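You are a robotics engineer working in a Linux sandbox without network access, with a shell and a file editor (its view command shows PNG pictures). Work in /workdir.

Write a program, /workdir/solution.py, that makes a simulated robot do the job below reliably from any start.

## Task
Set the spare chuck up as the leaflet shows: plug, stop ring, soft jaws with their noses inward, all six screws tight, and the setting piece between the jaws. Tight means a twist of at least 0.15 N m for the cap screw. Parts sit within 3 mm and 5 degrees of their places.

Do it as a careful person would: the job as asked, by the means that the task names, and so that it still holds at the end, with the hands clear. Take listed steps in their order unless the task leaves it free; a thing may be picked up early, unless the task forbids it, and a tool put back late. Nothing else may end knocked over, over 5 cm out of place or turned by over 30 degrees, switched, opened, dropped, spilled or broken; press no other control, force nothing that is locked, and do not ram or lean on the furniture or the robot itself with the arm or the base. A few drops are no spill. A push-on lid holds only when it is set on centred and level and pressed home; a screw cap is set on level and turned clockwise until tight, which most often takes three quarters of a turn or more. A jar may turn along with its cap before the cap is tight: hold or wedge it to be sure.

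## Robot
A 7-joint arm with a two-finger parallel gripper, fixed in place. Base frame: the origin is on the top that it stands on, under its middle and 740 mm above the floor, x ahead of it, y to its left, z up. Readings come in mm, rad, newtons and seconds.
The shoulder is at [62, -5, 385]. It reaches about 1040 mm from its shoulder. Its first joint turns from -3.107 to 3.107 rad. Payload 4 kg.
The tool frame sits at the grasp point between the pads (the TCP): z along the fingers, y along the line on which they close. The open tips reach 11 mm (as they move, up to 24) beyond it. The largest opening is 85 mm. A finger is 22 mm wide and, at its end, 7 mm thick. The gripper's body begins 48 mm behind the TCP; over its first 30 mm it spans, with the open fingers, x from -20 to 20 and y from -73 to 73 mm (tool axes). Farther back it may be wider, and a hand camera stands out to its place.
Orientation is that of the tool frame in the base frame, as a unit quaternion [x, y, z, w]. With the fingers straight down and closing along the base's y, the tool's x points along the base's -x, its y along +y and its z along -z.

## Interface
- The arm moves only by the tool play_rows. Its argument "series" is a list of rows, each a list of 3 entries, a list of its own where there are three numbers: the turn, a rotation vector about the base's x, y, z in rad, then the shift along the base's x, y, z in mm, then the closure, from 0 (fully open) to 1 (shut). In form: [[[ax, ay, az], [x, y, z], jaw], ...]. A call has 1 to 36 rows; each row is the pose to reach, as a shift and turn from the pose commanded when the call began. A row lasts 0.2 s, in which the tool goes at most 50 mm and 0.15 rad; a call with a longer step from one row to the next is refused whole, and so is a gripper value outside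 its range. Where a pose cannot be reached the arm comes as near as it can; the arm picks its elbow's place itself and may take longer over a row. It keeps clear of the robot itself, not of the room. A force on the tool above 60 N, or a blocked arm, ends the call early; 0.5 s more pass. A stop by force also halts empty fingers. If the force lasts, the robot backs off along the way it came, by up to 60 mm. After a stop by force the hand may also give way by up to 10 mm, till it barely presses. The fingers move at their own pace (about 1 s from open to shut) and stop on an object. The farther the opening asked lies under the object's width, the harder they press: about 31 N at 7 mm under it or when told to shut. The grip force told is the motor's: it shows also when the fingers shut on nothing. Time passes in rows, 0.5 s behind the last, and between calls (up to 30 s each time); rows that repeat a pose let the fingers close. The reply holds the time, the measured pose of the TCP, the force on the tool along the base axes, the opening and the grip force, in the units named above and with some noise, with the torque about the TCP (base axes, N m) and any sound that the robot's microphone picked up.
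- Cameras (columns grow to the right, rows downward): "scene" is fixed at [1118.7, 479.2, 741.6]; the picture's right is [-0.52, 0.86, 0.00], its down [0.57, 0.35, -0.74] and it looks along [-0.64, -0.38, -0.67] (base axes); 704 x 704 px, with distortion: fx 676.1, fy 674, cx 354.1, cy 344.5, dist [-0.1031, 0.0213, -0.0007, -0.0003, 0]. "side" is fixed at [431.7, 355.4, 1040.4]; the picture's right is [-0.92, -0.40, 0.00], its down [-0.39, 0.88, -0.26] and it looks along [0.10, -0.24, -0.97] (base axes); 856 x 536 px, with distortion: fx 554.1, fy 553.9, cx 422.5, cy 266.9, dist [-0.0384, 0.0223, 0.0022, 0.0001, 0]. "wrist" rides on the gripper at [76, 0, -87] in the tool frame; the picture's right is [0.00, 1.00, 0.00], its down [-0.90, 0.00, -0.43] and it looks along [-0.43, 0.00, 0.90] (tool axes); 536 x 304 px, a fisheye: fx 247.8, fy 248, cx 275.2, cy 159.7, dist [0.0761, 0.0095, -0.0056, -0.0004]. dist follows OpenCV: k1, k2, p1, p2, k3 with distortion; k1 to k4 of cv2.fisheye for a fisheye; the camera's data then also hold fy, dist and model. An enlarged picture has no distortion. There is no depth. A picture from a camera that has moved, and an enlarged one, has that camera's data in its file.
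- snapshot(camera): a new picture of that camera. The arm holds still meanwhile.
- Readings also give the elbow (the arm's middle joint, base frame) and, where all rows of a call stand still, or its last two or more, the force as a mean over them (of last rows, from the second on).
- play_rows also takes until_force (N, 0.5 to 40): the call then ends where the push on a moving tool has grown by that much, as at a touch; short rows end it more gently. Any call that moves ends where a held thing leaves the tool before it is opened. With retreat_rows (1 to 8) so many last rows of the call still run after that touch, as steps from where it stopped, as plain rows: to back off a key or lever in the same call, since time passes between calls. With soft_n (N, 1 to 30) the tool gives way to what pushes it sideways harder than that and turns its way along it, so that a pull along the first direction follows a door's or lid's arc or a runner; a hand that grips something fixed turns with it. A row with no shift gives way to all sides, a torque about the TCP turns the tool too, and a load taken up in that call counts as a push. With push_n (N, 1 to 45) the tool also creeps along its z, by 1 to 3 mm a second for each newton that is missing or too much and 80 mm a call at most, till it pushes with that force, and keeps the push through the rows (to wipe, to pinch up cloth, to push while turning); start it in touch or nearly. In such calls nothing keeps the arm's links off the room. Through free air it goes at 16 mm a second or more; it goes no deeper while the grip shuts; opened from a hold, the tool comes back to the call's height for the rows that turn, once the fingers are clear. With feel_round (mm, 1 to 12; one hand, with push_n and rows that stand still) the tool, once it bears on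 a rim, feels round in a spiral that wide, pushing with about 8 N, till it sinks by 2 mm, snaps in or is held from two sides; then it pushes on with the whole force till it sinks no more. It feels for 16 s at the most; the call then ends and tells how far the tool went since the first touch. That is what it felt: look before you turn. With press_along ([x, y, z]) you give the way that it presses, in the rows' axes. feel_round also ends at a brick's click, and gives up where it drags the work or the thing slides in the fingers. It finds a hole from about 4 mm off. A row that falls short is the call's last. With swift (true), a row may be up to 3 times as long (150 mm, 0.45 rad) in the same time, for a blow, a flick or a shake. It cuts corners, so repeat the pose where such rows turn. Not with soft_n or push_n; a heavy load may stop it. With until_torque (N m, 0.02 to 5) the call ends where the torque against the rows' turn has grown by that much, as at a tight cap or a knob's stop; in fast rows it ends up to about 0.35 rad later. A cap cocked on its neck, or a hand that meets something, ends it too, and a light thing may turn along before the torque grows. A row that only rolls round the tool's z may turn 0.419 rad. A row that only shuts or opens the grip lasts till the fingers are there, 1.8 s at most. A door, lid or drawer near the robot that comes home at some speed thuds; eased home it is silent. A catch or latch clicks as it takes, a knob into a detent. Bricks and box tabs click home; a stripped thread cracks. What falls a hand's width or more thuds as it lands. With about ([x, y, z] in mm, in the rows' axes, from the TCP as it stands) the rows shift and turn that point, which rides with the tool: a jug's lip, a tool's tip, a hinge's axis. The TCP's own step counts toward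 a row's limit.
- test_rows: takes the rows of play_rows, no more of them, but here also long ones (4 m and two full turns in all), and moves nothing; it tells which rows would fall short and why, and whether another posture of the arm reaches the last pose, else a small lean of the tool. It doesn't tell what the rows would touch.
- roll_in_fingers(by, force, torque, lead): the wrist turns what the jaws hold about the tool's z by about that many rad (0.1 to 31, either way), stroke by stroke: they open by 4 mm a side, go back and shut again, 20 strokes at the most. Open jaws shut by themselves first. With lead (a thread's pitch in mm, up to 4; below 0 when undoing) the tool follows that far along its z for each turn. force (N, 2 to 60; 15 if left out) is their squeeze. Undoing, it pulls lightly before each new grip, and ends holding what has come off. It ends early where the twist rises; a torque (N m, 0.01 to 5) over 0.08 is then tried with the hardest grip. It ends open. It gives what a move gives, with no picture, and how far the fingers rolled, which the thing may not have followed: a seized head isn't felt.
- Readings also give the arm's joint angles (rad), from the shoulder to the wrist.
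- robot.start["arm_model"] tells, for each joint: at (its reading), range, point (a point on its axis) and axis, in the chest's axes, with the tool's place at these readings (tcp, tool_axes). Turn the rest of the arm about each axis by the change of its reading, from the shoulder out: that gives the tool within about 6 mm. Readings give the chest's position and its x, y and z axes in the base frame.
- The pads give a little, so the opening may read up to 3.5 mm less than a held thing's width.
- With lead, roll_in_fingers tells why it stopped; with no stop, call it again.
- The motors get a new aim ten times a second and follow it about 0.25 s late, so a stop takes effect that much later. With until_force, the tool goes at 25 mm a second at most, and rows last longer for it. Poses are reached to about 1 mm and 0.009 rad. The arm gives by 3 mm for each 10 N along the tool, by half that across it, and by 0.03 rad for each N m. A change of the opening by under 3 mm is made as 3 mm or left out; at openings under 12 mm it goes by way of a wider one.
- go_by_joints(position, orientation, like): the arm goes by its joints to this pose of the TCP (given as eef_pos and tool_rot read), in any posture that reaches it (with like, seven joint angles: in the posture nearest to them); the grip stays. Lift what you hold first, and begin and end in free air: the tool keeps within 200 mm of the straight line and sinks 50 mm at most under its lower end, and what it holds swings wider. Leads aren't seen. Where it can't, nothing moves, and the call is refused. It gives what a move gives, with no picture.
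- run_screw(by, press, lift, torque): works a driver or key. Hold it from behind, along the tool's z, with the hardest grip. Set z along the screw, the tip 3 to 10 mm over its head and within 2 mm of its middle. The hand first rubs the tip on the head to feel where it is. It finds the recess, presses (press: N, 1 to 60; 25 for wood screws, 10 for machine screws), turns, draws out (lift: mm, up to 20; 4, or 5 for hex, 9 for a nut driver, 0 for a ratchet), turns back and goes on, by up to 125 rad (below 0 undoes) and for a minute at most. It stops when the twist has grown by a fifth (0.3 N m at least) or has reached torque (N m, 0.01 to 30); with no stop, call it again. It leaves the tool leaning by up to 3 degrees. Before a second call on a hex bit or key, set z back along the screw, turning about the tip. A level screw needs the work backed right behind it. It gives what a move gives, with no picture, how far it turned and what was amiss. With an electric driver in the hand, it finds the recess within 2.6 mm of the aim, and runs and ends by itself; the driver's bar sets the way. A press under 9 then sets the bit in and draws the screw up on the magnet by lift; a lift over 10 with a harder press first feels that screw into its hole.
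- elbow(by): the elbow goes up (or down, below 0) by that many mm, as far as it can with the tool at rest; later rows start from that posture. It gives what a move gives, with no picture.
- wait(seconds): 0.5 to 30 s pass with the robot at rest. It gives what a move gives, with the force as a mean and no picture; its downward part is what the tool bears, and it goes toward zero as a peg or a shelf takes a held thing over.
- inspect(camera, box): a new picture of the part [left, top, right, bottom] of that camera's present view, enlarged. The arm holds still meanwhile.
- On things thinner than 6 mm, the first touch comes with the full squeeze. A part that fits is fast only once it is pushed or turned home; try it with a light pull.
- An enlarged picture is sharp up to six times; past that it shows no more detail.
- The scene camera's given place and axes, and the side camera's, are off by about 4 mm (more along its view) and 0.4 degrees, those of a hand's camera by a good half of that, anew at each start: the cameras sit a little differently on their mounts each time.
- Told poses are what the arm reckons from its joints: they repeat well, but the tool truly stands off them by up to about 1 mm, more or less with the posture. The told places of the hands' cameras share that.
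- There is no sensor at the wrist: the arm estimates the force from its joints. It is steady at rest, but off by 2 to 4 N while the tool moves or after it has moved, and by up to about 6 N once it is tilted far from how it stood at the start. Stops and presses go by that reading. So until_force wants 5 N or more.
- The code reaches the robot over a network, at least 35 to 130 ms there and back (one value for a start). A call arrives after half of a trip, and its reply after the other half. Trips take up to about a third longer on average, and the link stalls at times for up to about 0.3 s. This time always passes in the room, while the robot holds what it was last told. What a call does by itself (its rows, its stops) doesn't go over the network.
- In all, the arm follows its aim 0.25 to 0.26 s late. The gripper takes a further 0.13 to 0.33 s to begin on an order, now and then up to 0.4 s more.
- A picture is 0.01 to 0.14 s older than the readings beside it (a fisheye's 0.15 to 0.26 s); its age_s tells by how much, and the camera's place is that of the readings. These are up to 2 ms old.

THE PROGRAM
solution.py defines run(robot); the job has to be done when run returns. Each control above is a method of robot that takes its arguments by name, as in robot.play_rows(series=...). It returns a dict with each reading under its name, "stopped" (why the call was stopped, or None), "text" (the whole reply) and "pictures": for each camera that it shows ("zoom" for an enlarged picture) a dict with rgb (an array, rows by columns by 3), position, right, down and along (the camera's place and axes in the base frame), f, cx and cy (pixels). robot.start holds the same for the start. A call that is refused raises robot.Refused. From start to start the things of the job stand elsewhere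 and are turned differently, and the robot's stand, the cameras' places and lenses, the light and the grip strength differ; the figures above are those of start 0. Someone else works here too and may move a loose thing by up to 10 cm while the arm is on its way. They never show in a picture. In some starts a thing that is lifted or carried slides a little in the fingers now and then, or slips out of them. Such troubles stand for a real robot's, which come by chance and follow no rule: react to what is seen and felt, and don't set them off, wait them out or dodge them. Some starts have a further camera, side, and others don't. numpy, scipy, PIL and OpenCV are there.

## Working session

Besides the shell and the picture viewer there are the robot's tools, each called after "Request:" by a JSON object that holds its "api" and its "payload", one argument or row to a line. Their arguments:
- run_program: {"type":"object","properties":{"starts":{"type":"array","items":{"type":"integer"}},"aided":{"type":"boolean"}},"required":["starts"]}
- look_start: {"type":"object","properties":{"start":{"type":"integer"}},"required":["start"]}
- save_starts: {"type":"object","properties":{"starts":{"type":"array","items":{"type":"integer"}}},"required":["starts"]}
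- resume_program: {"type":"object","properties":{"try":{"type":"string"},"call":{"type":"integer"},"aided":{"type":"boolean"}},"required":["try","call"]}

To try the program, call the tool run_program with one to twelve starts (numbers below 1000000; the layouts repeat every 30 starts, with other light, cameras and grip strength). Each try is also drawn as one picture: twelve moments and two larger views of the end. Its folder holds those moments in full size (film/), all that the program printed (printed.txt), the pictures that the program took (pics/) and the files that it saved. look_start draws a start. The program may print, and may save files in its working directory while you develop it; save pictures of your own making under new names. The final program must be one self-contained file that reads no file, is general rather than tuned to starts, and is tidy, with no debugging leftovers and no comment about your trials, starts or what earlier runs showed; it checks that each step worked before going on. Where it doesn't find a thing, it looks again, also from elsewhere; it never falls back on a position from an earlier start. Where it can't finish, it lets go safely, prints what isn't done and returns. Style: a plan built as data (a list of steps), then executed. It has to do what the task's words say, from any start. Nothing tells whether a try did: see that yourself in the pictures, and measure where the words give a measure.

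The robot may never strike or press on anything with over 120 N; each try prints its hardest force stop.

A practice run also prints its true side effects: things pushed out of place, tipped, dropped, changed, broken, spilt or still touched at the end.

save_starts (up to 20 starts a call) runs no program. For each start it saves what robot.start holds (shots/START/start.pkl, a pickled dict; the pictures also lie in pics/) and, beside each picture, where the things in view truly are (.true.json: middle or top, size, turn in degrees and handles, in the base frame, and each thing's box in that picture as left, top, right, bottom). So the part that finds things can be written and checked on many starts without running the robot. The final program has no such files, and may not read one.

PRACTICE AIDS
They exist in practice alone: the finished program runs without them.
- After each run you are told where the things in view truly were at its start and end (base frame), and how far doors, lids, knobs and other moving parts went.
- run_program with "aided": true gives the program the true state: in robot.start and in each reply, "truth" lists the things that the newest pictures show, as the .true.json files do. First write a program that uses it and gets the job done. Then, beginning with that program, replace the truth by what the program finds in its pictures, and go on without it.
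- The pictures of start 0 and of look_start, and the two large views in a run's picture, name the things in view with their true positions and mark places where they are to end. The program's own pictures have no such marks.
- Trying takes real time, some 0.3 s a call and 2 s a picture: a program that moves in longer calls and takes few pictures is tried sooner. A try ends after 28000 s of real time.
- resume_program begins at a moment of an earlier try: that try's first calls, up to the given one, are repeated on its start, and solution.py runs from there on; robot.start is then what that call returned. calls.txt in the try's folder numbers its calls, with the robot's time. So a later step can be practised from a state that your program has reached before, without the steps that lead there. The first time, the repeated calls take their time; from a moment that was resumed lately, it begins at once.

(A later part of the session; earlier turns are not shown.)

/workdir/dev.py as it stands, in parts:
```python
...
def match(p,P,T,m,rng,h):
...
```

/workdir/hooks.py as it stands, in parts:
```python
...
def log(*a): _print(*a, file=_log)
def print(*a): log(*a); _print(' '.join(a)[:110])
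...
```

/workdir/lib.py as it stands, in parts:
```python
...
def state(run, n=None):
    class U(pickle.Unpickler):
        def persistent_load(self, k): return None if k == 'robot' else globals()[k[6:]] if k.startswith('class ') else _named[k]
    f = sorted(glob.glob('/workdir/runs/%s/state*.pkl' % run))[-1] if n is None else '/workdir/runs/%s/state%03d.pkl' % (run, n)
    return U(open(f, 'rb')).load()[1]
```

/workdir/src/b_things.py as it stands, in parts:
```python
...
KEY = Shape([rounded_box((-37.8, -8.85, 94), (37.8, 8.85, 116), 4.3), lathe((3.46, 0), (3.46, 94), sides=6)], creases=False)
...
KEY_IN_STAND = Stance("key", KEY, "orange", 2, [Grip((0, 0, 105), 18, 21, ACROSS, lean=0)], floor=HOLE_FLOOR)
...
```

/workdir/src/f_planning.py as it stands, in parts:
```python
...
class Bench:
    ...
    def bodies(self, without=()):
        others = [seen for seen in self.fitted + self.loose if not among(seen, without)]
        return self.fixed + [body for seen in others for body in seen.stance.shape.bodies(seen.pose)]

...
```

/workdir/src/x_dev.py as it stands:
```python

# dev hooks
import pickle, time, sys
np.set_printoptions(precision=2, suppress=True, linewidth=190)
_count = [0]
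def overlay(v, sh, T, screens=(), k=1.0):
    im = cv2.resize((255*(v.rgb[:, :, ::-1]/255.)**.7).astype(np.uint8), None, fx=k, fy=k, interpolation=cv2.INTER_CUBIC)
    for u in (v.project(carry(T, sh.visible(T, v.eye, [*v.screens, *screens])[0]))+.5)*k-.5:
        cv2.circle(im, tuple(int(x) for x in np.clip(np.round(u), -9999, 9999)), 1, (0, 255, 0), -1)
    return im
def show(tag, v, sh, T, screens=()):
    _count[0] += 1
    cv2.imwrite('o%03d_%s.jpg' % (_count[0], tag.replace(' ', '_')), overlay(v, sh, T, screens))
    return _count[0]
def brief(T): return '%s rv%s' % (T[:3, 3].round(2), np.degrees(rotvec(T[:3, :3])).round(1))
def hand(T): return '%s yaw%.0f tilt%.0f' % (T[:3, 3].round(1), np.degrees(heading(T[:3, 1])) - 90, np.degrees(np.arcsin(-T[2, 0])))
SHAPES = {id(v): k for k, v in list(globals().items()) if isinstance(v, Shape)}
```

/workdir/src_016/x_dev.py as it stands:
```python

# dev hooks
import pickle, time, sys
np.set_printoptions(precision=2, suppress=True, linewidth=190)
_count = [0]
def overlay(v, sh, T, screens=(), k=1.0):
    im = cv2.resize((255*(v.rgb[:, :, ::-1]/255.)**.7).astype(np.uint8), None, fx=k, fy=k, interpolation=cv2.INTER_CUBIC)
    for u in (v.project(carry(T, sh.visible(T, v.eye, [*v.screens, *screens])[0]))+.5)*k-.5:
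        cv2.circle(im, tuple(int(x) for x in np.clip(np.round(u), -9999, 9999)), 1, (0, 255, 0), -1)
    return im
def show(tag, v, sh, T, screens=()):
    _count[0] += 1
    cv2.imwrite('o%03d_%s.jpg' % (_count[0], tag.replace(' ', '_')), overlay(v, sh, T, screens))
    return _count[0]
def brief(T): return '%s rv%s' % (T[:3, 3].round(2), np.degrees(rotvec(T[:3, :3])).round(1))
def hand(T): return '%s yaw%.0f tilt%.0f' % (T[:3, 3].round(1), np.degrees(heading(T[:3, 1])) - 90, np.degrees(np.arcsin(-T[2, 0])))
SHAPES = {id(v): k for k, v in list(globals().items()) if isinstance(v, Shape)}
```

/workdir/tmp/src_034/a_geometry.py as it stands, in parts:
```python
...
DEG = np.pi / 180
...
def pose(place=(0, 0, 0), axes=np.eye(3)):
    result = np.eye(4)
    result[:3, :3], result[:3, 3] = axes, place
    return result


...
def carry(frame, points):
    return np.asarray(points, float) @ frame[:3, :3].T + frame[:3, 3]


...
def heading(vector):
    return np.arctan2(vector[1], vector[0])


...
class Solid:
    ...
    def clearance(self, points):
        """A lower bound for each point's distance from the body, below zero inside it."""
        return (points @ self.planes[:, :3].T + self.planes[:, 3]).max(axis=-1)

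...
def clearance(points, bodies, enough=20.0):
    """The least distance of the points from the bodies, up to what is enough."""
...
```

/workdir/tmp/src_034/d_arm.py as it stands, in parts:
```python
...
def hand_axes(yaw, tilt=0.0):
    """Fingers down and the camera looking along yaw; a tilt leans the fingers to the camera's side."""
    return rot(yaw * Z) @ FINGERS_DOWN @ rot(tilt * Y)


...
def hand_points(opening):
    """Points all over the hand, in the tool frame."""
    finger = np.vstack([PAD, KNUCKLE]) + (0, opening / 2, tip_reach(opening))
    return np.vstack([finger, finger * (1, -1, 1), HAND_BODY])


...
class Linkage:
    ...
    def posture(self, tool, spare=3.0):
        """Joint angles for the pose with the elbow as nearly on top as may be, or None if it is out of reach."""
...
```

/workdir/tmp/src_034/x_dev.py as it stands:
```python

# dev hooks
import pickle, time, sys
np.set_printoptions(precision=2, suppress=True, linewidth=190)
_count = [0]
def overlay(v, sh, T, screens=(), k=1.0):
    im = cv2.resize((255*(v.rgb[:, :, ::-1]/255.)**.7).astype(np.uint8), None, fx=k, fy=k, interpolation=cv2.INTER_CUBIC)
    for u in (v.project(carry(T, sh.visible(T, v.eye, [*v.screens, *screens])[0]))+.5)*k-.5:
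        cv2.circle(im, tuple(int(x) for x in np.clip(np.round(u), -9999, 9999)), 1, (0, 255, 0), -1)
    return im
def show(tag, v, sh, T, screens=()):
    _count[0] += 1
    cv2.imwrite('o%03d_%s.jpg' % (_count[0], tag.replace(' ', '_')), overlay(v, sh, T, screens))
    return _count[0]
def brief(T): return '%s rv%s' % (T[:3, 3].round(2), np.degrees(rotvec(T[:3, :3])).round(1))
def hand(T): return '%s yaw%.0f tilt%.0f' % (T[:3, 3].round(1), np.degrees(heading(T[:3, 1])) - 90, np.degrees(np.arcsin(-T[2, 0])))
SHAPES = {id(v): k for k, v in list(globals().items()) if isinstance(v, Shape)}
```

```bash
cd /workdir; cat hooks.py; ls -d */ | head -20; ls -d runs/040* 2>/dev/null | head -20
```

```text
# dev run hooks
_calls = [0]; _fits = []; _job = [None]; _print = print
_log = open('log.txt', 'w', buffering=1)
def log(*a): _print(*a, file=_log)
def print(*a): log(*a); _print(' '.join(a)[:110])
_call = Arm.call
def call(self, control, aim, **a):
    r = _call(self, control, aim, **a); g = self.reading; _calls[0] += 1
    extra = [l[:60] for l in g['text'].split('\n') if any(w in l.lower() for w in ('sound', 'hear', 'thud', 'click', 'crack'))]
    log('    #%d t%.1f %s%s %s e%s F%s Mz%.2f w%.1f g%.0f q3,7%s %s %s' % (_calls[0], g['time_s'], control[:4], len(a.get('series', ())) or '', hand(self.tool), (self.tool - aim)[:3, 3].round(1), g['force'], g['moment'][2], g['grip_width'], g['gripper_force'], self.joints[[2, 6]].round(1), (r or '')[:70], extra or ''))
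    return r
Arm.call = call
_view = Arm.view
def view(self, picture, camera):
    _calls[0] += picture is not self.cameras[camera]; v = _view(self, picture, camera); v.n = _calls[0]; return v
Arm.view = view
_renew = Arm.renew_pictures
def renew_pictures(self): _renew(self); _calls[0] += len(self.corrections)
Arm.renew_pictures = renew_pictures
_named = {k: v for k, v in list(globals().items()) if isinstance(v, (Shape, Stance))}
_named.update({'%s%d' % (k, i): s for k in ('TOPPLED',) for i, s in enumerate(globals()[k])})
_ids = {id(v): k for k, v in _named.items()}
_classes = {k: v for k, v in list(globals().items()) if isinstance(v, type) and v.__module__ == __name__}
class _P(pickle.Pickler):
    def persistent_id(self, o):
        if type(o).__name__ == 'Robot': return 'robot'
        if isinstance(o, type) and _classes.get(o.__name__) is o: return 'class ' + o.__name__
        return _ids.get(id(o))
def record(tag, v, **k):
    a = _job[0].arm
    if hasattr(v, 'n'): _fits.append(dict(tag=tag, jpg=cv2.imencode('.png', v.rgb)[1], pose=v.pose, focal=v.focal, centre=v.centre, tool=a.tool, opening=a.opening, n=v.n, **k))
def keep(tag, v, sh, guess, fit, screens, note=''):
    n = show('%s_%s' % (tag, SHAPES.get(id(sh))), v, sh, fit[0], screens); a = _job[0].arm
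    R = a.tool[:3, :3] if tag in ('check_hold', 'sight_key') else np.eye(3)
    log('  o%03d %s %s q%.2f at %s d%s dr%s %s' % (n, tag, SHAPES.get(id(sh)), fit[1], brief(fit[0]), R.T @ (carry(fit[0], sh.middle) - carry(guess, sh.middle)), np.degrees(R.T @ rotvec(fit[0][:3, :3] @ guess[:3, :3].T)).round(1), note))
    record(tag, v, shape=SHAPES.get(id(sh)), guess=guess, fit=tuple(fit), bodies=[b.corners.astype(np.float32) for b in screens])
_refine = refine
def refine(view, shape, guess, *a, **k):
    fit = _refine(view, shape, guess, *a, **k); f = sys._getframe(1); who = f.f_code.co_name
    if who == 'examine': keep('examine6', view, shape, guess, fit, k.get('screens', ()))
    return fit
_bf = best_fit
def best_fit(fits):
    fit = _bf(fits); f = sys._getframe(1)
    if f.f_code.co_name == 'confirm': L = f.f_locals; keep('confirm', L['view'], L['shape'], L['place'], fit, L['bodies'], 'gap %.1f' % gap(fit.pose, L['place'])[0])
    return fit
_pin = pin_down
def pin_down(view, stance, guess, reach, screens=(), **k):
    fit = _pin(view, stance, guess, reach, screens, **k); who = sys._getframe(1).f_code.co_name
    if who != 'sightings': keep(who, view, stance.shape, guess @ stance.rest, fit, screens)
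    return fit
def _wrapfit(fn):
    def f(view, s, bodies, *a):
        t = time.process_time(); r = fn(view, s, bodies, *a)
        keep(fn.__name__, view, s.stance.shape, s.pose, (r.pose, r.score), bodies, '%s<-%s %.2f cpu%.1f' % (_ids[id(r.stance)], _ids[id(s.stance)], s.score, time.process_time() - t)); _fits[-1]['stance'] = _ids[id(s.stance)]; return r
    return f
level_fit, leaning_fit = _wrapfit(level_fit), _wrapfit(leaning_fit)
_ep = edge_peaks
def edge_peaks(view, stance, centre, reach, bodies):
    t = time.process_time(); r = _ep(view, stance, centre, reach, bodies)
    log('  peaks', _ids[id(stance)], 'cpu%.1f' % (time.process_time() - t), ['%s %.2f' % (anchor(p).round(), p.score) for p in sorted(r, key=lambda p: -p.score)[:4]])
    if stance is stances_of(stance.name)[0]:
        _count[0] += 1; cv2.imwrite('o%03d_overlook.jpg' % _count[0], view.rgb[..., ::-1]); record('overlook', view, shape=stance.name, point=centre, reach=reach, bodies=[b.corners.astype(np.float32) for b in bodies])
    return r
_fif = fit_in_fingers
def fit_in_fingers(view, shape, expected, tool):
    fit = _fif(view, shape, expected, tool); keep(sys._getframe(1).f_code.co_name, view, shape, expected, fit, ()); return fit
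_cal = calibrate
def calibrate(*a):
    r = _cal(*a); log('  chuck', brief(r[0]), 'mount', brief(r[1]), 'q%.2f' % r[2]); return r
_scan = Bench.scan
def scan(self, view, stances, *a):
    t = time.process_time(); _scan(self, view, stances, *a)
    log('  scan %.1fs' % (time.process_time() - t), ['%s %s %.2f' % (_ids[id(s.stance)], s.pose[:2, 3].round(), s.score) for s in self.loose if s.stance is not SCREW_IN_BLOCK])
Bench.scan = scan
_ph = Handler.plan_hold
def plan_hold(self, s, seat, failed):
    t = time.process_time(); r = _ph(self, s, seat, failed)
    log('  plan', _ids[id(s.stance)], r and ('w%.0f %s -> %s %s drop%d' % (r[1].width, hand(r[0] @ r[1].tool), _ids[id(r[2].stance)], r[2].place[:3, 3].round(), r[2].drop)), 'cpu%.1f' % (time.process_time() - t)); return r
Handler.plan_hold = plan_hold
_cp = choose_push
def choose_push(*a):
    t = time.process_time(); r = _cp(*a); log('  push', r and (hand(r[0]), r[1][:3, 3].round()), 'cpu%.1f' % (time.process_time() - t)); return r
_lk = Job.lower_key
def lower_key(self, point, yaw, passing, hover, depth):
    d = _lk(self, point, yaw, passing, hover, depth); log('  %s %s yaw %.0f height %.1f' % ('touch_off' if hover == 22 else 'tap', point, np.degrees(yaw), d)); return d
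Job.lower_key = lower_key
_sk = Job.stow_key
def stow_key(self, seat):
    log('  regrip z%.1f' % self.load.hold.tool[2, 3]); _sk(self, seat)
Job.stow_key = stow_key
_swing = Arm.swing_to; _rng = [None]; _drop = [None]
def swing_to(self, goal, joints, *a):
    job = _job[0]
    if _drop[0] is not None and job.load:
        length = gap(self.aim, goal)[0]
        if length > _drop[0]:
            q = self.joints + (joints - self.joints) * _drop[0] / length; _drop[0] = None
            _swing(self, self.linkage.forward(q), q); log('  DEV DROP at', job.held[:3, 3].round()); self.grip(job.load.hold.width + 8); self.grip(0); return 'dev drop'
        _drop[0] -= length
    return _swing(self, goal, joints, *a)
Arm.swing_to = swing_to
_take = Handler.take
def take(self, s, hold):
    _take(self, s, hold); name = s.stance.name; D = globals().get('DROPS', {})
    if _rng[0] is None: _rng[0] = np.random.default_rng(int(self.arm.cameras['scene']['rgb'].sum()) + globals().get('SEED', 0))
    _drop[0] = _rng[0].uniform(0, globals().get('DROP_SPAN', 330)) if not s.fallen and _rng[0].random() < D.get(name, 0) else None
Handler.take = take
def logged(step):
    def action(job, *a):
        _job[0] = job; log('== %s  (call %d, t %.0f, wall %.0f)' % (step.what, _calls[0], job.arm.reading['time_s'], time.time() - _t0))
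        with open('state%03d.pkl' % _calls[0], 'wb') as f: _P(f).dump((step.what, job))
        step.action(job, *a)
    return step._replace(action=action)
_t0 = time.time()
if 'SKIP' in globals(): PLAN = [s for s in PLAN if not any(w in s.what for w in SKIP)]
PLAN = [logged(s) for s in PLAN]
_run = run
def run(robot):
    global PLAN, Job
    if globals().get('NOSIDE'): robot.start['pictures'].pop('side', None)
    if 'RESUME' in globals():
        class U(pickle.Unpickler):
            def persistent_load(self, k): return robot if k == 'robot' else _classes[k[6:]] if k.startswith('class ') else _named[k]
        what, job = U(open('/workdir/runs/%s/state%03d.pkl' % RESUME, 'rb')).load(); _calls[0] = RESUME[1]
        PLAN = PLAN[[s.what for s in PLAN].index(what):]; Job = lambda robot: job
    try: _run(robot)
    finally: pickle.dump(_fits, open('fits.pkl', 'wb')); log('wall', time.time() - _t0, 'cpu', time.process_time())
__pycache__/
pics/
runs/
shots/
src/
src_016/
start0/
tmp/
runs/040_start230
runs/040_start231
runs/040_start232
runs/040_start233
runs/040_start234
runs/040_start235
runs/040_start236
runs/040_start237
runs/040_start238
runs/040_start239
runs/040_start240
runs/040_start241
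```

```bash
cd /workdir; cat lib.py; cat ep.py; cat sub.py; cat mont.py
```

```text
import pickle,glob,json,sys
sys.path.insert(0,"/workdir")
exec(''.join(open(f).read() for f in sorted(glob.glob('/workdir/src/[a-w]_*.py'))+['/workdir/src/x_dev.py']))
from mont import mont
STARTS=list(range(18))+[48]+list(range(19,30))
def load(s):
    st=pickle.load(open(f'/workdir/shots/{s}/start.pkl','rb')); T={}
    for f in glob.glob(f'/workdir/shots/{s}/pics/*.true.json'):
        for t in json.load(open(f))['things']: T[(t['name'],tuple(t['centre']))]=t
    return st,list(T.values())
def fits(pattern, tag=None, shape=None):
    for f in sorted(glob.glob('/workdir/runs/%s/fits.pkl' % pattern)):
        for r in pickle.load(open(f,'rb')):
            if (tag and r['tag']!=tag) or (shape and r['shape']!=shape): continue
            v=View.__new__(View); v.rgb=cv2.imdecode(r['jpg'],1); v.pose=r['pose']; v.focal=r['focal']; v.centre=r['centre']; v.size=np.array(v.rgb.shape[1::-1])
            v.tones=cv2.GaussianBlur(16*np.sqrt(v.rgb.astype(np.float32)),(0,0),0.9); v.tool=r['tool']; v.screens=hand_screens(r['opening'],r['tool']); r['run']=f.split('/')[-2]
            yield v,r
_named = {k: v for k, v in list(globals().items()) if isinstance(v, (Shape, Stance))}
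_named.update({'TOPPLED%d' % i: s for i, s in enumerate(TOPPLED)})
_ids = {id(v): k for k, v in _named.items()}
def state(run, n=None):
    class U(pickle.Unpickler):
        def persistent_load(self, k): return None if k == 'robot' else globals()[k[6:]] if k.startswith('class ') else _named[k]
    f = sorted(glob.glob('/workdir/runs/%s/state*.pkl' % run))[-1] if n is None else '/workdir/runs/%s/state%03d.pkl' % (run, n)
    return U(open(f, 'rb')).load()[1]
import sys,re
# ep.py run 'step text' [first] [count] : condensed log
run,what=sys.argv[1:3]; first=int(sys.argv[3]) if len(sys.argv)>3 else 0; n=int(sys.argv[4]) if len(sys.argv)>4 else 40
out=[];on=False
for l in open('/workdir/runs/%s/log.txt'%run):
    l=re.sub(r'\s+',' ',l).strip().replace('[ ','[').replace(' ]',']')
    if l.startswith('=='): on=what in l
    if not on: continue
    if l.startswith('#'):
        if 'stopped' in l or 'left the' in l or 'blocked' in l or 'dev drop' in l: out.append(re.sub(r' e\[.*?\]| Mz\S+| q3,7\[.*?\]| t\d+\.\d','',l)[:110])
        continue
    if l.startswith('peaks'):
        out.append(re.sub(r"[\[\]',]|\.(?=[ \]])| cpu\S+",'',l)[:90]); continue
    l=re.sub(r' rv\[.*?\]| dr\[.*?\]| d\[.*?\]|(?<=\d\.\d)\d(?=[ \]])(?![^\[]*\[)' if 0 else r' rv\[.*?\]| dr\[.*?\]| d\[.*?\]','',l)
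    out.append(l[:150])
print('\n'.join(out[first:first+n])); print('(%d lines)'%len(out))
def sub(p,*pairs):
    s=open(p).read()
    for a,b in pairs:
        assert s.count(a)>=1,(p,a)
        s=s.replace(a,b)
    open(p,'w').write(s)
def cut(p,start,end,new):
    s=open(p).read(); a=s.index(start); b=s.index(end,a) if end else len(s)
    open(p,'w').write(s[:a]+new+s[b:])
import sys,cv2,numpy as np
def mont(files,out,cols=3,size=600):
    ims=[]
    for f in files:
        im=cv2.imread(f) if isinstance(f,str) else f
        s=size/max(im.shape[:2]); im=cv2.resize(im,None,fx=s,fy=s,interpolation=cv2.INTER_AREA if s<1 else cv2.INTER_CUBIC)
        if isinstance(f,str): cv2.putText(im,f.split('/')[-1][:-4],(5,18),0,.55,(0,255,255),1)
        ims.append(im)
    h=max(i.shape[0] for i in ims); w=max(i.shape[1] for i in ims)
    rows=-(-len(ims)//cols); M=np.zeros((rows*h,cols*w,3),np.uint8)
    for k,im in enumerate(ims): M[k//cols*h:k//cols*h+im.shape[0],k%cols*w:k%cols*w+im.shape[1]]=im
    cv2.imwrite(out,M)
if __name__=='__main__':
    mont(sys.argv[4:],sys.argv[1],int(sys.argv[2]),int(sys.argv[3]))
```

```bash
cd /workdir; grep -n "no way there" runs/040_start232/log.txt | head -3 | cut -c1-400; n=$(grep -n "no way there" runs/040_start232/log.txt | head -1 | cut -d: -f1); sed -n "$((n-14)),$((n+8))p" runs/040_start232/log.txt | cut -c1-200; grep -n "no way there" runs/040_start236/log.txt | head -3 | cut -c1-400; n=$(grep -n "no way there" runs/040_start236/log.txt | head -1 | cut -d: -f1); sed -n "$((n-6)),$((n+6))p" runs/040_start236/log.txt | cut -c1-200; grep -c "no way" runs/0[23]*/log.txt | grep -v ":0"
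```

```text
92:Trying to put the plug in the bore: the robot refused go_by_joints: it found no way there; nothing moved.
93:Trying to put the plug in the bore: the robot refused go_by_joints: it found no way there; nothing moved.
94:Trying to put the plug in the bore: the robot refused go_by_joints: it found no way there; nothing moved.
  plan TOPPLED7 w46 [667.8  -9.6  33.8] yaw-267 tilt-6 -> TOPPLED6 [ 765. -130.   23.] drop0 cpu0.1
    #44 t87.0 go_b [667.6  -5.2  78.5] yaw-266 tilt-6 e[ 0.1 -0.3 -0. ] F[0.9, 1.1, -0.5] Mz0.02 w84.8 g0 q3,7[ 0.  -1.6]  
    #45 t88.4 play1 [667.3  -5.3  79. ] yaw-266 tilt-6 e[-0.2 -0.4  0.5] F[0.3, 0.9, -0.3] Mz0.00 w60.0 g0 q3,7[ 0.  -1.6]  
  o032 examine PLUG q0.62 at [667.45 -16.18  27.05] rv[-103.5  101.1   40.8] d[-0.38  0.24 -0.  ] dr[-0.   0.  -2.2] 
  o033 level_fit PLUG q0.61 at [667.44 -16.25  27.05] rv[-103.1  101.4   40.6] d[-0.32  0.17 -0.  ] dr[-0.   0.  -2.5] TOPPLED7<-TOPPLED7 1.56 cpu0.5
  o034 leaning_fit PLUG q0.73 at [667.54 -16.58  27.24] rv[-102.9  100.2   41.8] d[-0.33  0.06  0.41] dr[ 1.2  0.1 -1.9] TOPPLED7<-TOPPLED7 1.56 cpu0.8
  plan TOPPLED7 w46 [667.4  -9.9  34.1] yaw-268 tilt-5 -> TOPPLED6 [ 765. -130.   23.] drop0 cpu0.1
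    #47 t92.7 play10 [667.6  -9.5  34.1] yaw-269 tilt-5 e[ 0.2  0.4 -0. ] F[0.5, 0.5, -1.0] Mz0.11 w60.0 g0 q3,7[ 0.  -1.6]  
    #48 t94.5 play1 [667.6  -9.5  34.2] yaw-269 tilt-5 e[0.2 0.4 0.1] F[0.5, 0.6, -0.9] Mz0.11 w46.0 g26 q3,7[ 0.  -1.6]  
    #49 t95.7 play3 [666.9 -10.   73.9] yaw-269 tilt-5 e[-0.5 -0.1 -0.2] F[0.4, -0.1, -2.2] Mz0.00 w46.0 g27 q3,7[ 0.  -1.6]  
    #50 t96.8 play1 [668.  -10.  104.1] yaw-269 tilt-5 e[ 0.6 -0.1  0.2] F[-0.2, 1.8, -2.4] Mz-0.10 w46.0 g26 q3,7[ 0.  -1.6]  
    #51 t100.5 go_b [764.2  60.6 101.3] yaw28 tilt30 e[-0.3  0.1 -0.7] F[-0.5, 0.2, -3.3] Mz0.04 w46.0 g26 q3,7[ 0. -2.]  
    #52 t104.7 go_b [ 688.8 -119.8  102.4] yaw-45 tilt41 e[-0.3 -0.4 -0.5] F[-0.5, 0.2, -4.0] Mz0.03 w46.0 g27 q3,7[ 0.  -2.4]  
    #53 t105.9 play1 [ 688.7 -119.1  132.6] yaw-45 tilt41 e[-0.4  0.3 -0.3] F[-0.5, 1.1, -3.3] Mz0.04 w46.0 g27 q3,7[ 0.  -2.3]  
Trying to put the plug in the bore: the robot refused go_by_joints: it found no way there; nothing moved.
Trying to put the plug in the bore: the robot refused go_by_joints: it found no way there; nothing moved.
Trying to put the plug in the bore: the robot refused go_by_joints: it found no way there; nothing moved.
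Trying to put the plug in the bore: the robot refused go_by_joints: it found no way there; nothing moved.
Trying to put the plug in the bore: the robot refused go_by_joints: it found no way there; nothing moved.
Trying to put the plug in the bore: the robot refused go_by_joints: it found no way there; nothing moved.
Trying to put the plug in the bore: the robot refused go_by_joints: it found no way there; nothing moved.
Trying to put the plug in the bore: the robot refused go_by_joints: it found no way there; nothing moved.
Trying to put the plug in the bore: the robot refused go_by_joints: it found no way there; nothing moved.
466:Trying to put in screw 4: the robot refused go_by_joints: it found no way there; nothing moved.
    #323 t584.2 play10 [194.5 295.4  28.5] yaw-167 tilt-24 e[ 0.  -0.4 -0.2] F[0.0, -1.2, -0.1] Mz0.06 w22.4 g0 q3,7[-0.3 -0.2]  
    #324 t585.6 play1 [194.9 296.3  28.6] yaw-167 tilt-24 e[ 0.4  0.5 -0.1] F[-0.4, -1.3, -0.1] Mz0.02 w12.7 g36 q3,7[-0.3 -0.2]  
    #325 t586.8 play3 [194.8 296.2  68.6] yaw-167 tilt-24 e[ 0.3  0.4 -0.1] F[-0.1, -0.2, -1.5] Mz-0.14 w12.7 g36 q3,7[-0.3 -0.1]  
    #326 t587.9 play1 [194.3 295.9  80.1] yaw-167 tilt-24 e[-0.2  0.1 -0.4] F[0.7, -0.3, -0.3] Mz-0.18 w12.7 g36 q3,7[-0.3 -0.1]  
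    #327 t597.7 go_b [214.5 464.1  80.6] yaw-72 tilt-24 e[-0.1 -0.2  0.1] F[-0.3, 0.7, -0.4] Mz0.17 w12.7 g36 q3,7[-0.1 -0.7]  
    #328 t599.1 play3 [214.7 463.9 157.1] yaw-72 tilt-24 e[ 0.1 -0.4  0.6] F[1.2, 0.4, -0.4] Mz0.21 w12.7 g36 q3,7[ 0.2 -1.2]  
Trying to put in screw 4: the robot refused go_by_joints: it found no way there; nothing moved.
    #329 t602.2 go_b [318.7 531.3 164.8] yaw-86 tilt-31 e[ 0.3 -0.3 -0.6] F[0.1, -1.1, -2.0] Mz0.22 w12.7 g36 q3,7[ 0.1 -0.8]  
    #330 t604.8 go_b [413.9 535.4 152.8] yaw-101 tilt-32 e[-0.3  0.3  0.1] F[0.6, -0.7, -0.1] Mz0.05 w12.7 g36 q3,7[ 0.1 -0.3]  
    #331 t608.8 go_b [459.3 508.9  80.6] yaw-120 tilt-24 e[0.4 0.1 0.1] F[-1.2, 0.1, 0.1] Mz0.04 w12.7 g36 q3,7[-0.   0.5]  
    #332 t610.0 play3 [458.9 509.   47.3] yaw-120 tilt-24 e[-0.   0.2 -0.3] F[-0.5, -0.5, -0.4] Mz0.10 w12.7 g36 q3,7[-0.   0.5]  
  o137 check_hold SCREW q0.65 at [473.96 536.81  22.6 ] rv[ 81.5  46.9 -96.7] d[ 0.19 -0.84 -1.14] dr[-0.1 -3.8  0.1] 
    #334 t611.6 play4 [459.3 507.4  36.5] yaw-120 tilt-28 e[ 0.4 -0.   0.1] F[0.5, -0.3, 0.9] Mz0.14 w12.7 g36 q3,7[-0.1  0.5]  
runs/020_start24/log.txt:2
runs/021_start24/log.txt:1
runs/025_start15/log.txt:10
```

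```bash
cd /workdir; tail -25 runs/040_start232/calls.txt | cut -c1-330
```

```text
29 62.6 s go_by_joints
30 63.8 s play_rows
31 65.3 s play_rows
32 66.4 s wait
33 67.7 s play_rows
34 71.2 s go_by_joints
35 73.0 s play_rows
36 73.0 s inspect
37 74.1 s inspect
38 75.6 s inspect
39 77.1 s inspect
40 78.6 s inspect
41 79.9 s inspect
42 81.3 s inspect
43 82.7 s inspect
44 87.0 s go_by_joints
45 88.4 s play_rows
46 88.5 s inspect
47 92.7 s play_rows
48 94.5 s play_rows
49 95.7 s play_rows
50 96.8 s play_rows
51 100.5 s go_by_joints
52 104.7 s go_by_joints
53 105.9 s play_rows
```

```bash
cd /workdir; ls runs/040_start232 | grep -v "^o0\|^state" ; ls runs/040_start232/film; tail -4 runs/040_start232/log.txt | cut -c1-200; sed -n 1,30p runs/040_start232/log.txt | grep -v "#" | cut -c1-220
```

```text
calls.txt
film
film.png
fits.pkl
log.txt
pics
printed.txt
solution.py
00_0s.png
01_11s.png
02_17s.png
03_28s.png
04_34s.png
05_52s.png
06_63s.png
07_73s.png
08_79s.png
09_93s.png
10_100s.png
11_109s.png
Trying to put the plug in the bore: the robot refused go_by_joints: it found no way there; nothing moved.
Trying to put the plug in the bore: the robot refused go_by_joints: it found no way there; nothing moved.
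Not done: put the plug in the bore; put the stop ring on the plug; set soft jaw 1, nose inward; set soft jaw 2, nose inward; set soft jaw 3, nose inward; put in screw 1; put in screw 2; put in screw 3
wall 170.16733813285828 cpu 30.50701763
== measure the chuck  (call 0, t 0, wall 0)
  o001 find_bench CHUCK q0.62 at [515.47 -12.07   0.  ] rv[-0.   0.  30.1] d[1.56 0.73 0.  ] dr[-0.   0.  30.3] 
  o002 find_bench PLATE q0.78 at [514.97 -11.48   0.  ] rv[-0.   0.1 -0.1] d[-0.23  0.57  0.  ] dr[-0.   0.1 -0. ] 
  o003 find_bench CHUCK q0.33 at [ 551.23 -221.6    -0.  ] rv[ 0.  -0.   5.5] d[ 2.58 -1.39  0.  ] dr[ 0.  -0.   7.3] 
  o004 find_bench PLATE q0.24 at [ 550.31 -219.05   -0.  ] rv[  0.    0.  -12.5] d[0.18 1.02 0.  ] dr[  0.    0.  -10.7] 
  o005 find_bench CHUCK q0.24 at [-208.81 -392.88   -0.  ] rv[ -0.   -0.  -27.8] d[10.    1.58  0.  ] dr[ -0.   -0.  -30.3] 
  o006 find_bench PLATE q0.23 at [-219.07 -396.07    0.  ] rv[-0.  0. 18.] d[-1.58 -0.91  0.  ] dr[-0.   0.  15.5] 
  o007 measure_chuck None q0.46 at [522.83  -9.5    0.  ] rv[ -0.   -0.  -12.6] d[7.36 2.58 0.  ] dr[ -0.   -0.  -12.4] 
  o008 measure_chuck CHUCK q0.36 at [523.2  -10.02   0.  ] rv[ 0.  0. 30.] d[1.67 0.22 0.  ] dr[ 0.   0.  42.6] 
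  o009 measure_chuck CHUCK q0.40 at [520.39 -13.12  -0.  ] rv[ 0.  -0.  30.2] d[-2.82 -3.1  -0.  ] dr[ 0.  -0.   0.2] 
  o010 measure_chuck CHUCK q0.38 at [517.09 -10.33  -0.  ] rv[-0. -0. 30.] d[-6.12 -0.3  -0.  ] dr[-0. -0. -0.] 
  o011 measure_chuck CHUCK q0.41 at [518.79  -6.45   0.  ] rv[-0.   0.  29.9] d[-4.41  3.58 -0.  ] dr[-0.   0.  -0.2] 
  chuck [520.05  -9.45   0.  ] rv[ 0.1  0.  30. ] mount [ 76.98  -1.56 -91.37] rv[-19.5 -19.7  88.5] q0.76
  o012 correct_cameras CHUCK q0.62 at [515.48 -12.08   0.  ] rv[-0.   0.  30.2] d[-4.55 -2.62  0.  ] dr[-0.   0.   0.2] 
  o013 correct_cameras CHUCK q0.76 at [524.48  -9.97   0.  ] rv[-0.   0.  30.2] d[ 4.43 -0.51 -0.  ] dr[-0.   0.   0.3] 
== measure the screw block  (call 12, t 24, wall 34)
  o014 measure_holder BLOCK q0.98 at [304.5  114.66   0.  ] rv[-0.  0.  0.] d[-0.01 -2.71  0.  ] dr[-0.  -0.   0.2] 
== measure the key's stand  (call 16, t 29, wall 45)
```

View /workdir/runs/040_start232/film/11_109s.png

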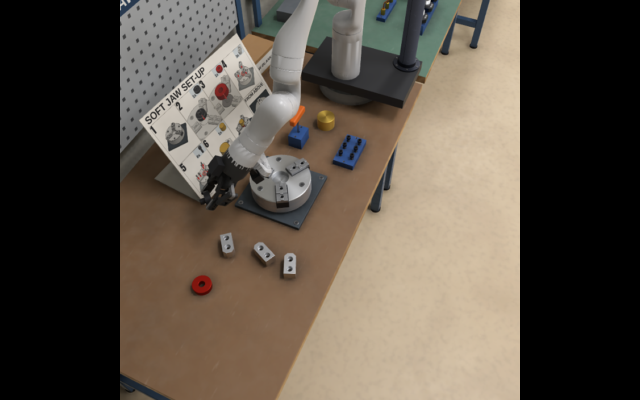

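```bash
cd /workdir; cat > tmp/t232.py <<'E'
exec(open('/workdir/lib.py').read())
job = state('040_start232')
print(job.bench.frame)
for b in job.bench.fixed: print(b.low.round(), b.high.round())
L=job.arm.linkage
tool=pose((688.7,-119.1,132.6), hand_axes(-45*DEG,41*DEG))
print(L.posture(tool))
print(clearance(carry(tool,hand_points(46)), job.bench.fixed, 200))
E
python3 tmp/t232.py
```

```text
[[  1.     0.     0.   520.05]
 [ -0.     1.     0.    -9.45]
 [  0.     0.     1.     0.  ]
 [  0.     0.     0.     1.  ]]
[-112. -127.   66.] [112. 217. 102.]
[-112. -112.    0.] [112. 112.  70.]
[  8. -52. 100.] [112.  52. 440.]
[-105.  110.  100.] [   5.  220. 1200.]
[ 200. -394.    0.] [ 652. -141.  268.]
[-385. -414.    0.] [1415. -260.  100.]
[-386. -714.    0.] [1415. -410. 1200.]
[435. -94.  10.] [605.  75.  70.]
[537.  -9.  70.] [604.  47.  79.]
[436.  -9.  70.] [503.  47.  79.]
[505. -98.  70.] [535. -38.  79.]
[ 420. -110.    0.] [620.  91.  10.]
[247.  83.  -0.] [362. 146.  20.]
[258.  79.  -0.] [351. 150.  14.]
[292. -72.  -0.] [348. -28.  40.]
None
58.77537379712598<string>:25: DeprecationWarning: Pickle, copy, and deepcopy support will be removed from itertools in Python 3.14.
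```

```bash
cd /workdir; grep -n "^NOSIDE\|^SKIP\|^DROPS" solution.py | cut -c1-300; python3 ep.py 040_start237 'setting piece between' 0 22; echo; n=$(grep -n "== put the setting" runs/040_start238/log.txt | head -1 | cut -d: -f1); sed -n "$n,$((n+18))p" runs/040_start238/log.txt | cut -c1-170
```

```text
2056:SKIP=('tighten','key back','take the key'); DROPS={'screw':.4,'soft jaw':.35,'plug':.4,'stop ring':.4,'setting piece':.5}; DROP_SPAN=300; SEED=5
== put the setting piece between the jaws (call 567, t 1028, wall 1274)
plan PIECE_UP w55 [224.7 -102.4 44.7] yaw-179 tilt12 -> PIECE_UP [520. -10. 86.] drop0 cpu0.4
o309 examine PIECE q0.84 at [215.76 -100.98 0.]
plan PIECE_UP w55 [218.4 -101.6 44.7] yaw-192 tilt12 -> PIECE_UP [520. -10. 86.] drop0 cpu0.3
DEV DROP at [461. -122. 128.]
Trying to put the setting piece between the jaws: the setting piece slipped out of the fingers.
== put the setting piece between the jaws (call 583, t 1052, wall 1289)
peaks PIECE_UP 458 -209 32 0.65 479 -254 91 0.35 467 -254 90 0.21 482 -212 32 0.11
peaks TOPPLED0 482 -251 81 0.34 461 -209 28 0.28 473 -254 87 0.28 446 -227 31 0.22
o311 level_fit PIECE q0.00 at [458.18 -209.93 0.] PIECE_UP<-PIECE_UP 0.65 cpu0.2
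o312 leaning_fit PIECE q0.29 at [458.79 -207.09 16.11] PIECE_UP<-PIECE_UP 0.65 cpu0.9
o313 level_fit PIECE q0.00 at [473.39 -259.78 59.] PIECE_UP<-PIECE_UP 0.35 cpu0.2
o314 leaning_fit PIECE q0.35 at [471.92 -224.66 129.02] TOPPLED0<-PIECE_UP 0.35 cpu1.0
o315 level_fit PIECE q0.00 at [454.5 -219.15 3.] PIECE_UP<-TOPPLED0 0.22 cpu0.2
o316 leaning_fit PIECE q0.24 at [458.26 -230.79 58.39] TOPPLED0<-TOPPLED0 0.22 cpu1.0
o317 level_fit PIECE q0.00 at [470.33 -211.08 0.] PIECE_UP<-TOPPLED0 0.17 cpu0.2
o318 leaning_fit PIECE q0.29 at [463.63 -213.35 16.9] PIECE_UP<-TOPPLED0 0.17 cpu0.9
peaks PIECE_UP 
peaks TOPPLED0 
peaks PIECE_UP 458 -209 32 0.50 485 -254 92 0.37 473 -254 92 0.29 674 -242 78 0.24
peaks TOPPLED0 482 -254 88 0.37 452 -209 28 0.35 656 -242 73 0.29 473 -254 87 0.29
o321 level_fit PIECE q0.00 at [458.79 -209.21 -0.] PIECE_UP<-PIECE_UP 0.50 cpu0.2
(588 lines)

== put the setting piece between the jaws  (call 325, t 599, wall 765)
  plan PIECE_UP w55 [198.6 -47.6  45.6] yaw-211 tilt24 -> PIECE_UP [520. -10.  86.] drop0 cpu0.4
    #326 t601.7 go_b [214.3 -57.1 176.8] yaw-211 tilt24 e[0.  0.1 0.2] F[-1.8, 1.5, 1.6] Mz-0.13 w19.9 g0 q3,7[ 0. -0.]  
    #327 t603.0 play4 [214.1 -57.4  86.7] yaw-211 tilt24 e[-0.2 -0.2  0. ] F[-2.9, -0.5, -0.3] Mz-0.12 w19.9 g0 q3,7[0. 0.]  
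    #328 t604.6 play1 [214.2 -57.4  86.8] yaw-211 tilt24 e[-0.1 -0.2  0.1] F[-2.9, -0.6, -0.4] Mz-0.12 w68.9 g0 q3,7[0. 0.]  
  o118 examine PIECE q0.82 at [193.46 -51.7    0.  ] rv[-0.  -0.   1.6] d[-0.93 -6.64  0.  ] dr[-0. -0.  3.] 
  plan PIECE_UP w55 [197.8 -54.   45.6] yaw-208 tilt24 -> PIECE_UP [520. -10.  86.] drop0 cpu0.4
    #330 t605.9 play1 [214.2 -62.4  86.8] yaw-208 tilt24 e[0.3 0.3 0.1] F[-1.6, 0.2, 1.0] Mz-0.12 w68.9 g0 q3,7[0. 0.]  
    #331 t608.5 play10 [197.6 -54.   45.8] yaw-208 tilt24 e[-0.2  0.   0.2] F[-0.8, 0.0, 2.1] Mz0.00 w68.9 g0 q3,7[-0.  0.]  
    #332 t610.3 play1 [197.6 -54.   45.8] yaw-208 tilt24 e[-0.2  0.   0.2] F[-0.9, 0.0, 2.4] Mz0.01 w55.3 g22 q3,7[-0.  0.]  
    #333 t611.5 play3 [197.6 -53.5  85.9] yaw-208 tilt24 e[-0.2  0.5  0.3] F[-0.2, -1.0, -2.0] Mz-0.30 w55.3 g22 q3,7[0. 0.]  
    #334 t613.1 play4 [197.4 -53.8 196.4] yaw-208 tilt24 e[-0.4  0.2  0.6] F[-0.8, 0.3, -1.2] Mz-0.23 w55.3 g23 q3,7[ 0. -0.]  
    #335 t614.8 go_b [319.4 -52.3 194.4] yaw-190 tilt24 e[0.5 0.2 0. ] F[-1.7, 1.9, -0.8] Mz0.12 w55.3 g23 q3,7[0. 0.]  
  DEV DROP at [315. -51. 149.]
    #336 t616.0 play1 [319.3 -52.4 194.6] yaw-190 tilt24 e[0.4 0.1 0.2] F[-1.6, 2.0, 2.6] Mz0.06 w62.6 g0 q3,7[0. 0.]  
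    #337 t617.7 play1 [319.2 -52.4 194.3] yaw-190 tilt24 e[ 0.3  0.1 -0.1] F[-1.6, 2.0, 2.5] Mz0.10 w0.0 g17 q3,7[0. 0.]  
    #338 t618.8 wait [319.2 -52.4 194.4] yaw-190 tilt24 e[0.3 0.1 0. ] F[-1.6, 2.0, 2.5] Mz0.10 w0.0 g17 q3,7[0. 0.]  
    #339 t620.6 play1 [319.2 -52.4 194.4] yaw-190 tilt24 e[0.3 0.1 0. ] F[-1.7, 2.0, 2.5] Mz0.09 w61.9 g0 q3,7[0. 0.]  
Trying to put the setting piece between the jaws: the setting piece slipped out of the fingers.
```

```bash
cd /workdir; cat > tmp/keyclear.py <<'E'
exec(open('/workdir/lib.py').read())
import re,warnings
for run in sys.argv[1:]:
    job = state(run)
    key=[h for h in job.bench.in_holes if h.stance is KEY_IN_STAND][0]
    B=KEY.bodies(key.pose)
    print(run, key.pose[:3,3].round(), np.degrees(heading(key.pose[:3,0])).round())
    prev=None; out=[]
    for l in open('/workdir/runs/%s/log.txt'%run):
        if 'DEV DROP' in l:
            p=np.array(re.findall(r'-?\d+\.?\d*',l),float)
            if np.linalg.norm((p-key.pose[:3,3])[:2])<90: print('   ',l.strip())
        m=re.match(r'\s+#(\d+) t\S+ (\w+) \[(.*?)\] yaw(\S+) tilt(\S+) .*? F\[(.*?)\].* w(\S+) g',l)
        if not m: continue
        T=pose(np.array(m[3].split(),float),hand_axes(float(m[4])*DEG,float(m[5])*DEG))
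        c=clearance(carry(T,hand_points(float(m[7]))),B,30)
        if c<9 or 'stopped' in l and 'touch' not in l: out.append('%s %s c%.1f %s'%(m[1],m[2],c,l.strip()[-75:] if 'stopped' in l else ''))
    print('\n'.join(out[:25]))
E
python3 tmp/keyclear.py 040_start230 040_start235 2>&1 | grep -v Deprec
```

```text
040_start230 [320. -51.   6.] -0.0
    DEV DROP at [404. -46.  52.]
    DEV DROP at [285. -33. 150.]
34 play8 c30.0  0.] stopped in row 8: the force on the tool changed by as much as was aske
45 play3 c30.0  2.7] stopped in row 3: the held thing left the tool; the commanded pose is
81 play5 c30.0 0.9] stopped in row 5: the force on the tool changed by as much as was aske
104 play4 c30.0 0.5] stopped in row 4: the force on the tool changed by as much as was aske
123 play4 c30.0 2.5] stopped in row 4: the force on the tool changed by as much as was aske
495 go_b c-6.3 
496 play2 c-8.7 
497 play1 c-5.8 
501 play6 c-5.2 
502 play1 c-5.4 
506 play5 c-5.4 
507 play1 c-5.6 
511 play3 c-1.7 
574 play3 c30.0 0.9] stopped in row 3: the force on the tool changed by as much as was aske
655 play3 c30.0 -0.1] stopped in row 3: the held thing left the tool; the commanded pose is
040_start235 [262. 191.   6.] 45.0
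91 play8 c30.0 0.1] stopped in row 8: the force on the tool changed by as much as was aske
178 play4 c30.0 0.4] stopped in row 4: the force on the tool changed by as much as was aske
187 play3 c30.0  0.4] stopped in row 3: the held thing left the tool; the commanded pose is
207 play4 c30.0 0.7] stopped in row 4: the force on the tool changed by as much as was aske
225 play4 c30.0 1.5] stopped in row 4: the force on the tool changed by as much as was aske
```

```bash
cd /workdir; n=$(grep -n "#493 " runs/040_start230/log.txt | cut -d: -f1); sed -n "$((n-10)),$((n+24))p" runs/040_start230/log.txt | sed 's/ rv\[[^]]*\]//; s/ dr\[[^]]*\]//; s/ e\[[^]]*\]//; s/  */ /g' | cut -c1-150; echo; grep -n "60 N\|above\|62" runs/040_start235/log.txt | grep -i "stop" | head -4 | cut -c1-260; cat runs/040_start235/printed.txt | sort | uniq -c
```

```text
4391:Trying to put in screw 6: the arm was stopped: the force on the tool passed its limit at 62 N (the readings are from after the stop); the commanded pose is now the measured one.
      1 Not done: put in screw 6; put the setting piece between the jaws; take the hand clear
      1 Trying to put in screw 2: the screw slipped out of the fingers.
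      1 Trying to put in screw 5: the screw slipped out of the fingers.
      9 Trying to put in screw 6: no screw was found that the hand can take.
      1 Trying to put in screw 6: the arm was stopped: the force on the tool passed its limit at 62 N (the readings ar
      1 Trying to put the plug in the bore: the plug slipped out of the fingers.
      1 Trying to put the stop ring on the plug: the stop ring slipped out of the fingers.
      1 Trying to set soft jaw 2, nose inward: the soft jaw slipped out of the fingers.sed: invalid option -- '1'
Usage: sed [OPTION]... {script-only-if-no-other-script} [input-file]...

  -n, --quiet, --silent
                 suppress automatic printing of pattern space
      --debug
                 annotate program execution
  -e script, --expression=script
                 add the script to the commands to be executed
  -f script-file, --file=script-file
                 add the contents of script-file to the commands to be executed
  --follow-symlinks
                 follow symlinks when processing in place
  -i[SUFFIX], --in-place[=SUFFIX]
                 edit files in place (makes backup if SUFFIX supplied)
  -l N, --line-length=N
                 specify the desired line-wrap length for the 'l' command
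  --posix
                 disable all GNU extensions.
  -E, -r, --regexp-extended
                 use extended regular expressions in the script
                 (for portability use POSIX -E).
  -s, --separate
                 consider files as separate rather than as a single,
                 continuous long stream.
      --sandbox
                 operate in sandbox mode (disable e/r/w commands).
  -u, --unbuffered
                 load minimal amounts of data from the input files and flush
                 the output buffers more often
  -z, --null-data
                 separate lines by NUL characters
      --help     display this help and exit
      --version  output version information and exit

If no -e, --expression, -f, or --file option is given, then the first
non-option argument is taken as the sed script to interpret.  All
remaining arguments are names of input files; if no input files are
specified, then the standard input is read.

GNU sed home page: <https://www.gnu.org/software/sed/>.
General help using GNU software: <https://www.gnu.org/gethelp/>.
```

```bash
cd /workdir; cat > tmp/around.sh <<'E'
#!/bin/bash
# around.sh run pattern before after
f=/workdir/runs/$1/log.txt; n=$(grep -n -m1 -- "$2" $f | cut -d: -f1)
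sed -n "$((n-$3)),$((n+$4))p" $f | grep -v "^  peaks" | sed 's/ rv\[[^]]*\]//; s/ dr\[[^]]*\]//; s/ d\[[^]]*\]//; s/ e\[[^]]*\]//; s/ Mz[^ ]*//; s/ t[0-9]*\.[0-9]//; s/  */ /g' | cut -c1-140
E
chmod +x tmp/around.sh; tmp/around.sh 040_start230 "#495 " 12 20; echo; tmp/around.sh 040_start235 "passed its limit" 14 3
```

```text
 o147 level_fit SCREW q0.00 at [360.54 89.09 3.87] TOPPLED9<-TOPPLED9 0.39 cpu0.3
 o148 leaning_fit SCREW q0.52 at [366.91 135.89 18.53] TOPPLED9<-TOPPLED9 0.39 cpu1.2
 o149 level_fit SCREW q0.00 at [ 459.7 -199.31 47.87] TOPPLED9<-TOPPLED9 0.38 cpu0.3
 o150 leaning_fit SCREW q0.40 at [ 461.14 -194.63 54.18] TOPPLED9<-TOPPLED9 0.38 cpu1.2
 o151 level_fit SCREW q0.12 at [451.04 -74.22 10. ] TOPPLED11<-TOPPLED9 0.29 cpu0.3
 o152 leaning_fit SCREW q0.22 at [473.68 -90.28 41.31] TOPPLED12<-TOPPLED9 0.29 cpu1.2
 o153 level_fit SCREW q0.01 at [422.66 -86.61 13.87] TOPPLED9<-TOPPLED9 0.27 cpu0.2
 o154 leaning_fit SCREW q0.01 at [474.34 -37.33 73.87] TOPPLED9<-TOPPLED9 0.27 cpu0.9
 o155 level_fit SCREW q0.27 at [ 488.21 -106.68 13.87] TOPPLED9<-TOPPLED9 0.32 cpu0.2
 o156 leaning_fit SCREW q0.38 at [ 484.88 -100.96 33.7 ] TOPPLED9<-TOPPLED9 0.32 cpu0.9
 plan TOPPLED9 None cpu0.1
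 plan TOPPLED9 w13 [392.4 -69.2 27.9] yaw73 tilt38 -> TOPPLED11 [700. -10. 0.] drop0 cpu0.2
 #495 go_b [384.4 -95.5 85.4] yaw73 tilt38 F[0.8, 0.5, -0.3] w85.2 g0 q3,7[ 0. -0.2] 
 #496 play2 [384.4 -95.4 63.8] yaw73 tilt38 F[0.8, 0.6, 0.0] w85.2 g0 q3,7[-0. -0.2] 
 #497 play1 [384.3 -95.4 63.9] yaw73 tilt38 F[0.7, 0.7, -0.1] w21.6 g0 q3,7[-0. -0.2] 
 o157 examine SCREW q0.82 at [402.62 -32.34 3.87] 
 o158 level_fit SCREW q0.81 at [402.62 -32.34 3.87] TOPPLED9<-TOPPLED9 1.73 cpu0.3
 plan TOPPLED9 w13 [391.2 -72.8 25.2] yaw-106 tilt-54 -> TOPPLED11 [700. -10. 0.] drop0 cpu0.2
 #499 play4 [384.3 -95.1 176.6] yaw73 tilt38 F[0.3, 1.7, -1.7] w21.6 g0 q3,7[ 0.1 -0.4] 
 #500 go_b [ 381.5 -107.8 173.1] yaw-106 tilt-54 F[0.7, 1.6, 0.5] w21.6 g0 q3,7[-0. 2.8] 
 #501 play6 [ 381.4 -107.6 51.4] yaw-106 tilt-54 F[1.6, 0.8, 0.0] w21.6 g0 q3,7[-0.3 2.8] 
 #502 play1 [ 381.3 -107.5 51.6] yaw-106 tilt-54 F[1.6, 0.9, 0.1] w21.6 g0 q3,7[-0.3 2.8] 
 o159 examine SCREW q0.81 at [402.13 -34.1 3.87] 
 o160 level_fit SCREW q0.81 at [402.13 -34.12 3.87] TOPPLED9<-TOPPLED9 1.82 cpu0.3
 plan TOPPLED9 w13 [392.3 -69.5 27.9] yaw74 tilt38 -> TOPPLED11 [700. -10. 0.] drop0 cpu0.2
 #504 play5 [ 380.9 -107.9 173.2] yaw-106 tilt-54 F[0.4, 0.0, -0.4] w21.6 g0 q3,7[-0.4 2.6] 
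 #505 go_b [384.9 -96.7 175.9] yaw74 tilt38 F[1.2, 1.5, 0.1] w21.6 g0 q3,7[ 0. -0.4] 
 #506 play5 [384.8 -96. 63.5] yaw75 tilt38 F[0.6, 1.3, 0.0] w21.6 g0 q3,7[-0. -0.2] 
 #507 play1 [384.8 -96.1 63.7] yaw75 tilt38 F[0.7, 1.3, 0.0] w21.6 g0 q3,7[-0. -0.2] 
 o161 examine SCREW q0.82 at [402.25 -33.25 3.87] 
 o162 level_fit SCREW q0.82 at [402.26 -33.25 3.87] TOPPLED9<-TOPPLED9 1.81 cpu0.3
 plan TOPPLED9 w13 [392.3 -68.6 27.9] yaw74 tilt38 -> TOPPLED11 [700. -10. 0.] drop0 cpu0.2
 #509 play10 [392.5 -68.3 28.4] yaw75 tilt38 F[-0.3, 0.5, 0.7] w21.6 g0 q3,7[-0.1 -0.1] 

 o3054 leaning_fit SCREW q0.00 at [291.9 353.17 112.99] TOPPLED9<-TOPPLED9 0.35 cpu0.9
 o3055 level_fit SCREW q0.35 at [395.75 371.48 89.87] TOPPLED9<-TOPPLED9 0.39 cpu0.2
 o3056 leaning_fit SCREW q0.00 at [354.88 336.78 87.48] TOPPLED9<-TOPPLED9 0.39 cpu1.0
 o3057 level_fit SCREW q0.18 at [175.98 306.48 52.7 ] TOPPLED12<-TOPPLED11 0.32 cpu0.2
 o3058 leaning_fit SCREW q0.10 at [177.67 326.9 21.65] TOPPLED11<-TOPPLED11 0.32 cpu0.8
 o3059 level_fit SCREW q0.25 at [160.65 269.66 46.7 ] TOPPLED12<-TOPPLED12 0.33 cpu0.2
 o3060 leaning_fit SCREW q0.52 at [163.02 270.03 52.01] TOPPLED12<-TOPPLED12 0.33 cpu0.9
 o3061 level_fit SCREW q0.00 at [161.78 303.35 3.87] TOPPLED9<-TOPPLED9 0.31 cpu0.2
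 o3062 leaning_fit SCREW q0.17 at [178.57 332.09 52.69] TOPPLED12<-TOPPLED9 0.31 cpu0.7
 o3063 level_fit SCREW q0.00 at [137.27 330.88 3.87] TOPPLED9<-TOPPLED9 0.32 cpu0.2
 o3064 leaning_fit SCREW q0.15 at [178.46 331.31 20.66] TOPPLED11<-TOPPLED9 0.32 cpu0.7
 o3065 level_fit SCREW q0.09 at [290.88 190.68 43.87] TOPPLED9<-TOPPLED9 0.33 cpu0.2
 o3066 leaning_fit SCREW q0.14 at [280.46 186.54 42.12] TOPPLED9<-TOPPLED9 0.33 cpu0.8
 plan TOPPLED12 w8 [171.5 262.5 62.4] yaw-25 tilt-43 -> TOPPLED9 [486. 488. 4.] drop12 cpu4.0
 #2494 go_b [231.9 277.5 113.4] yaw46 tilt-6 F[0.2, 2.3, -0.4] w85.1 g0 q3,7[ 0. -1.9] the force on the tool passed its limit at 62 N (the r
 #2495 wait [233.5 278.1 114. ] yaw45 tilt-6 F[0.9, 1.9, 0.6] w85.1 g1 q3,7[ 0. -1.9] 
Trying to put in screw 6: the arm was stopped: the force on the tool passed its limit at 62 N (the readings are from after the stop); the co
 #2496 go_b [232. 277. 243.3] yaw46 tilt-6 F[-2.1, 0.7, 1.1] w85.1 g0 q3,7[ 0. -2.2] 
```

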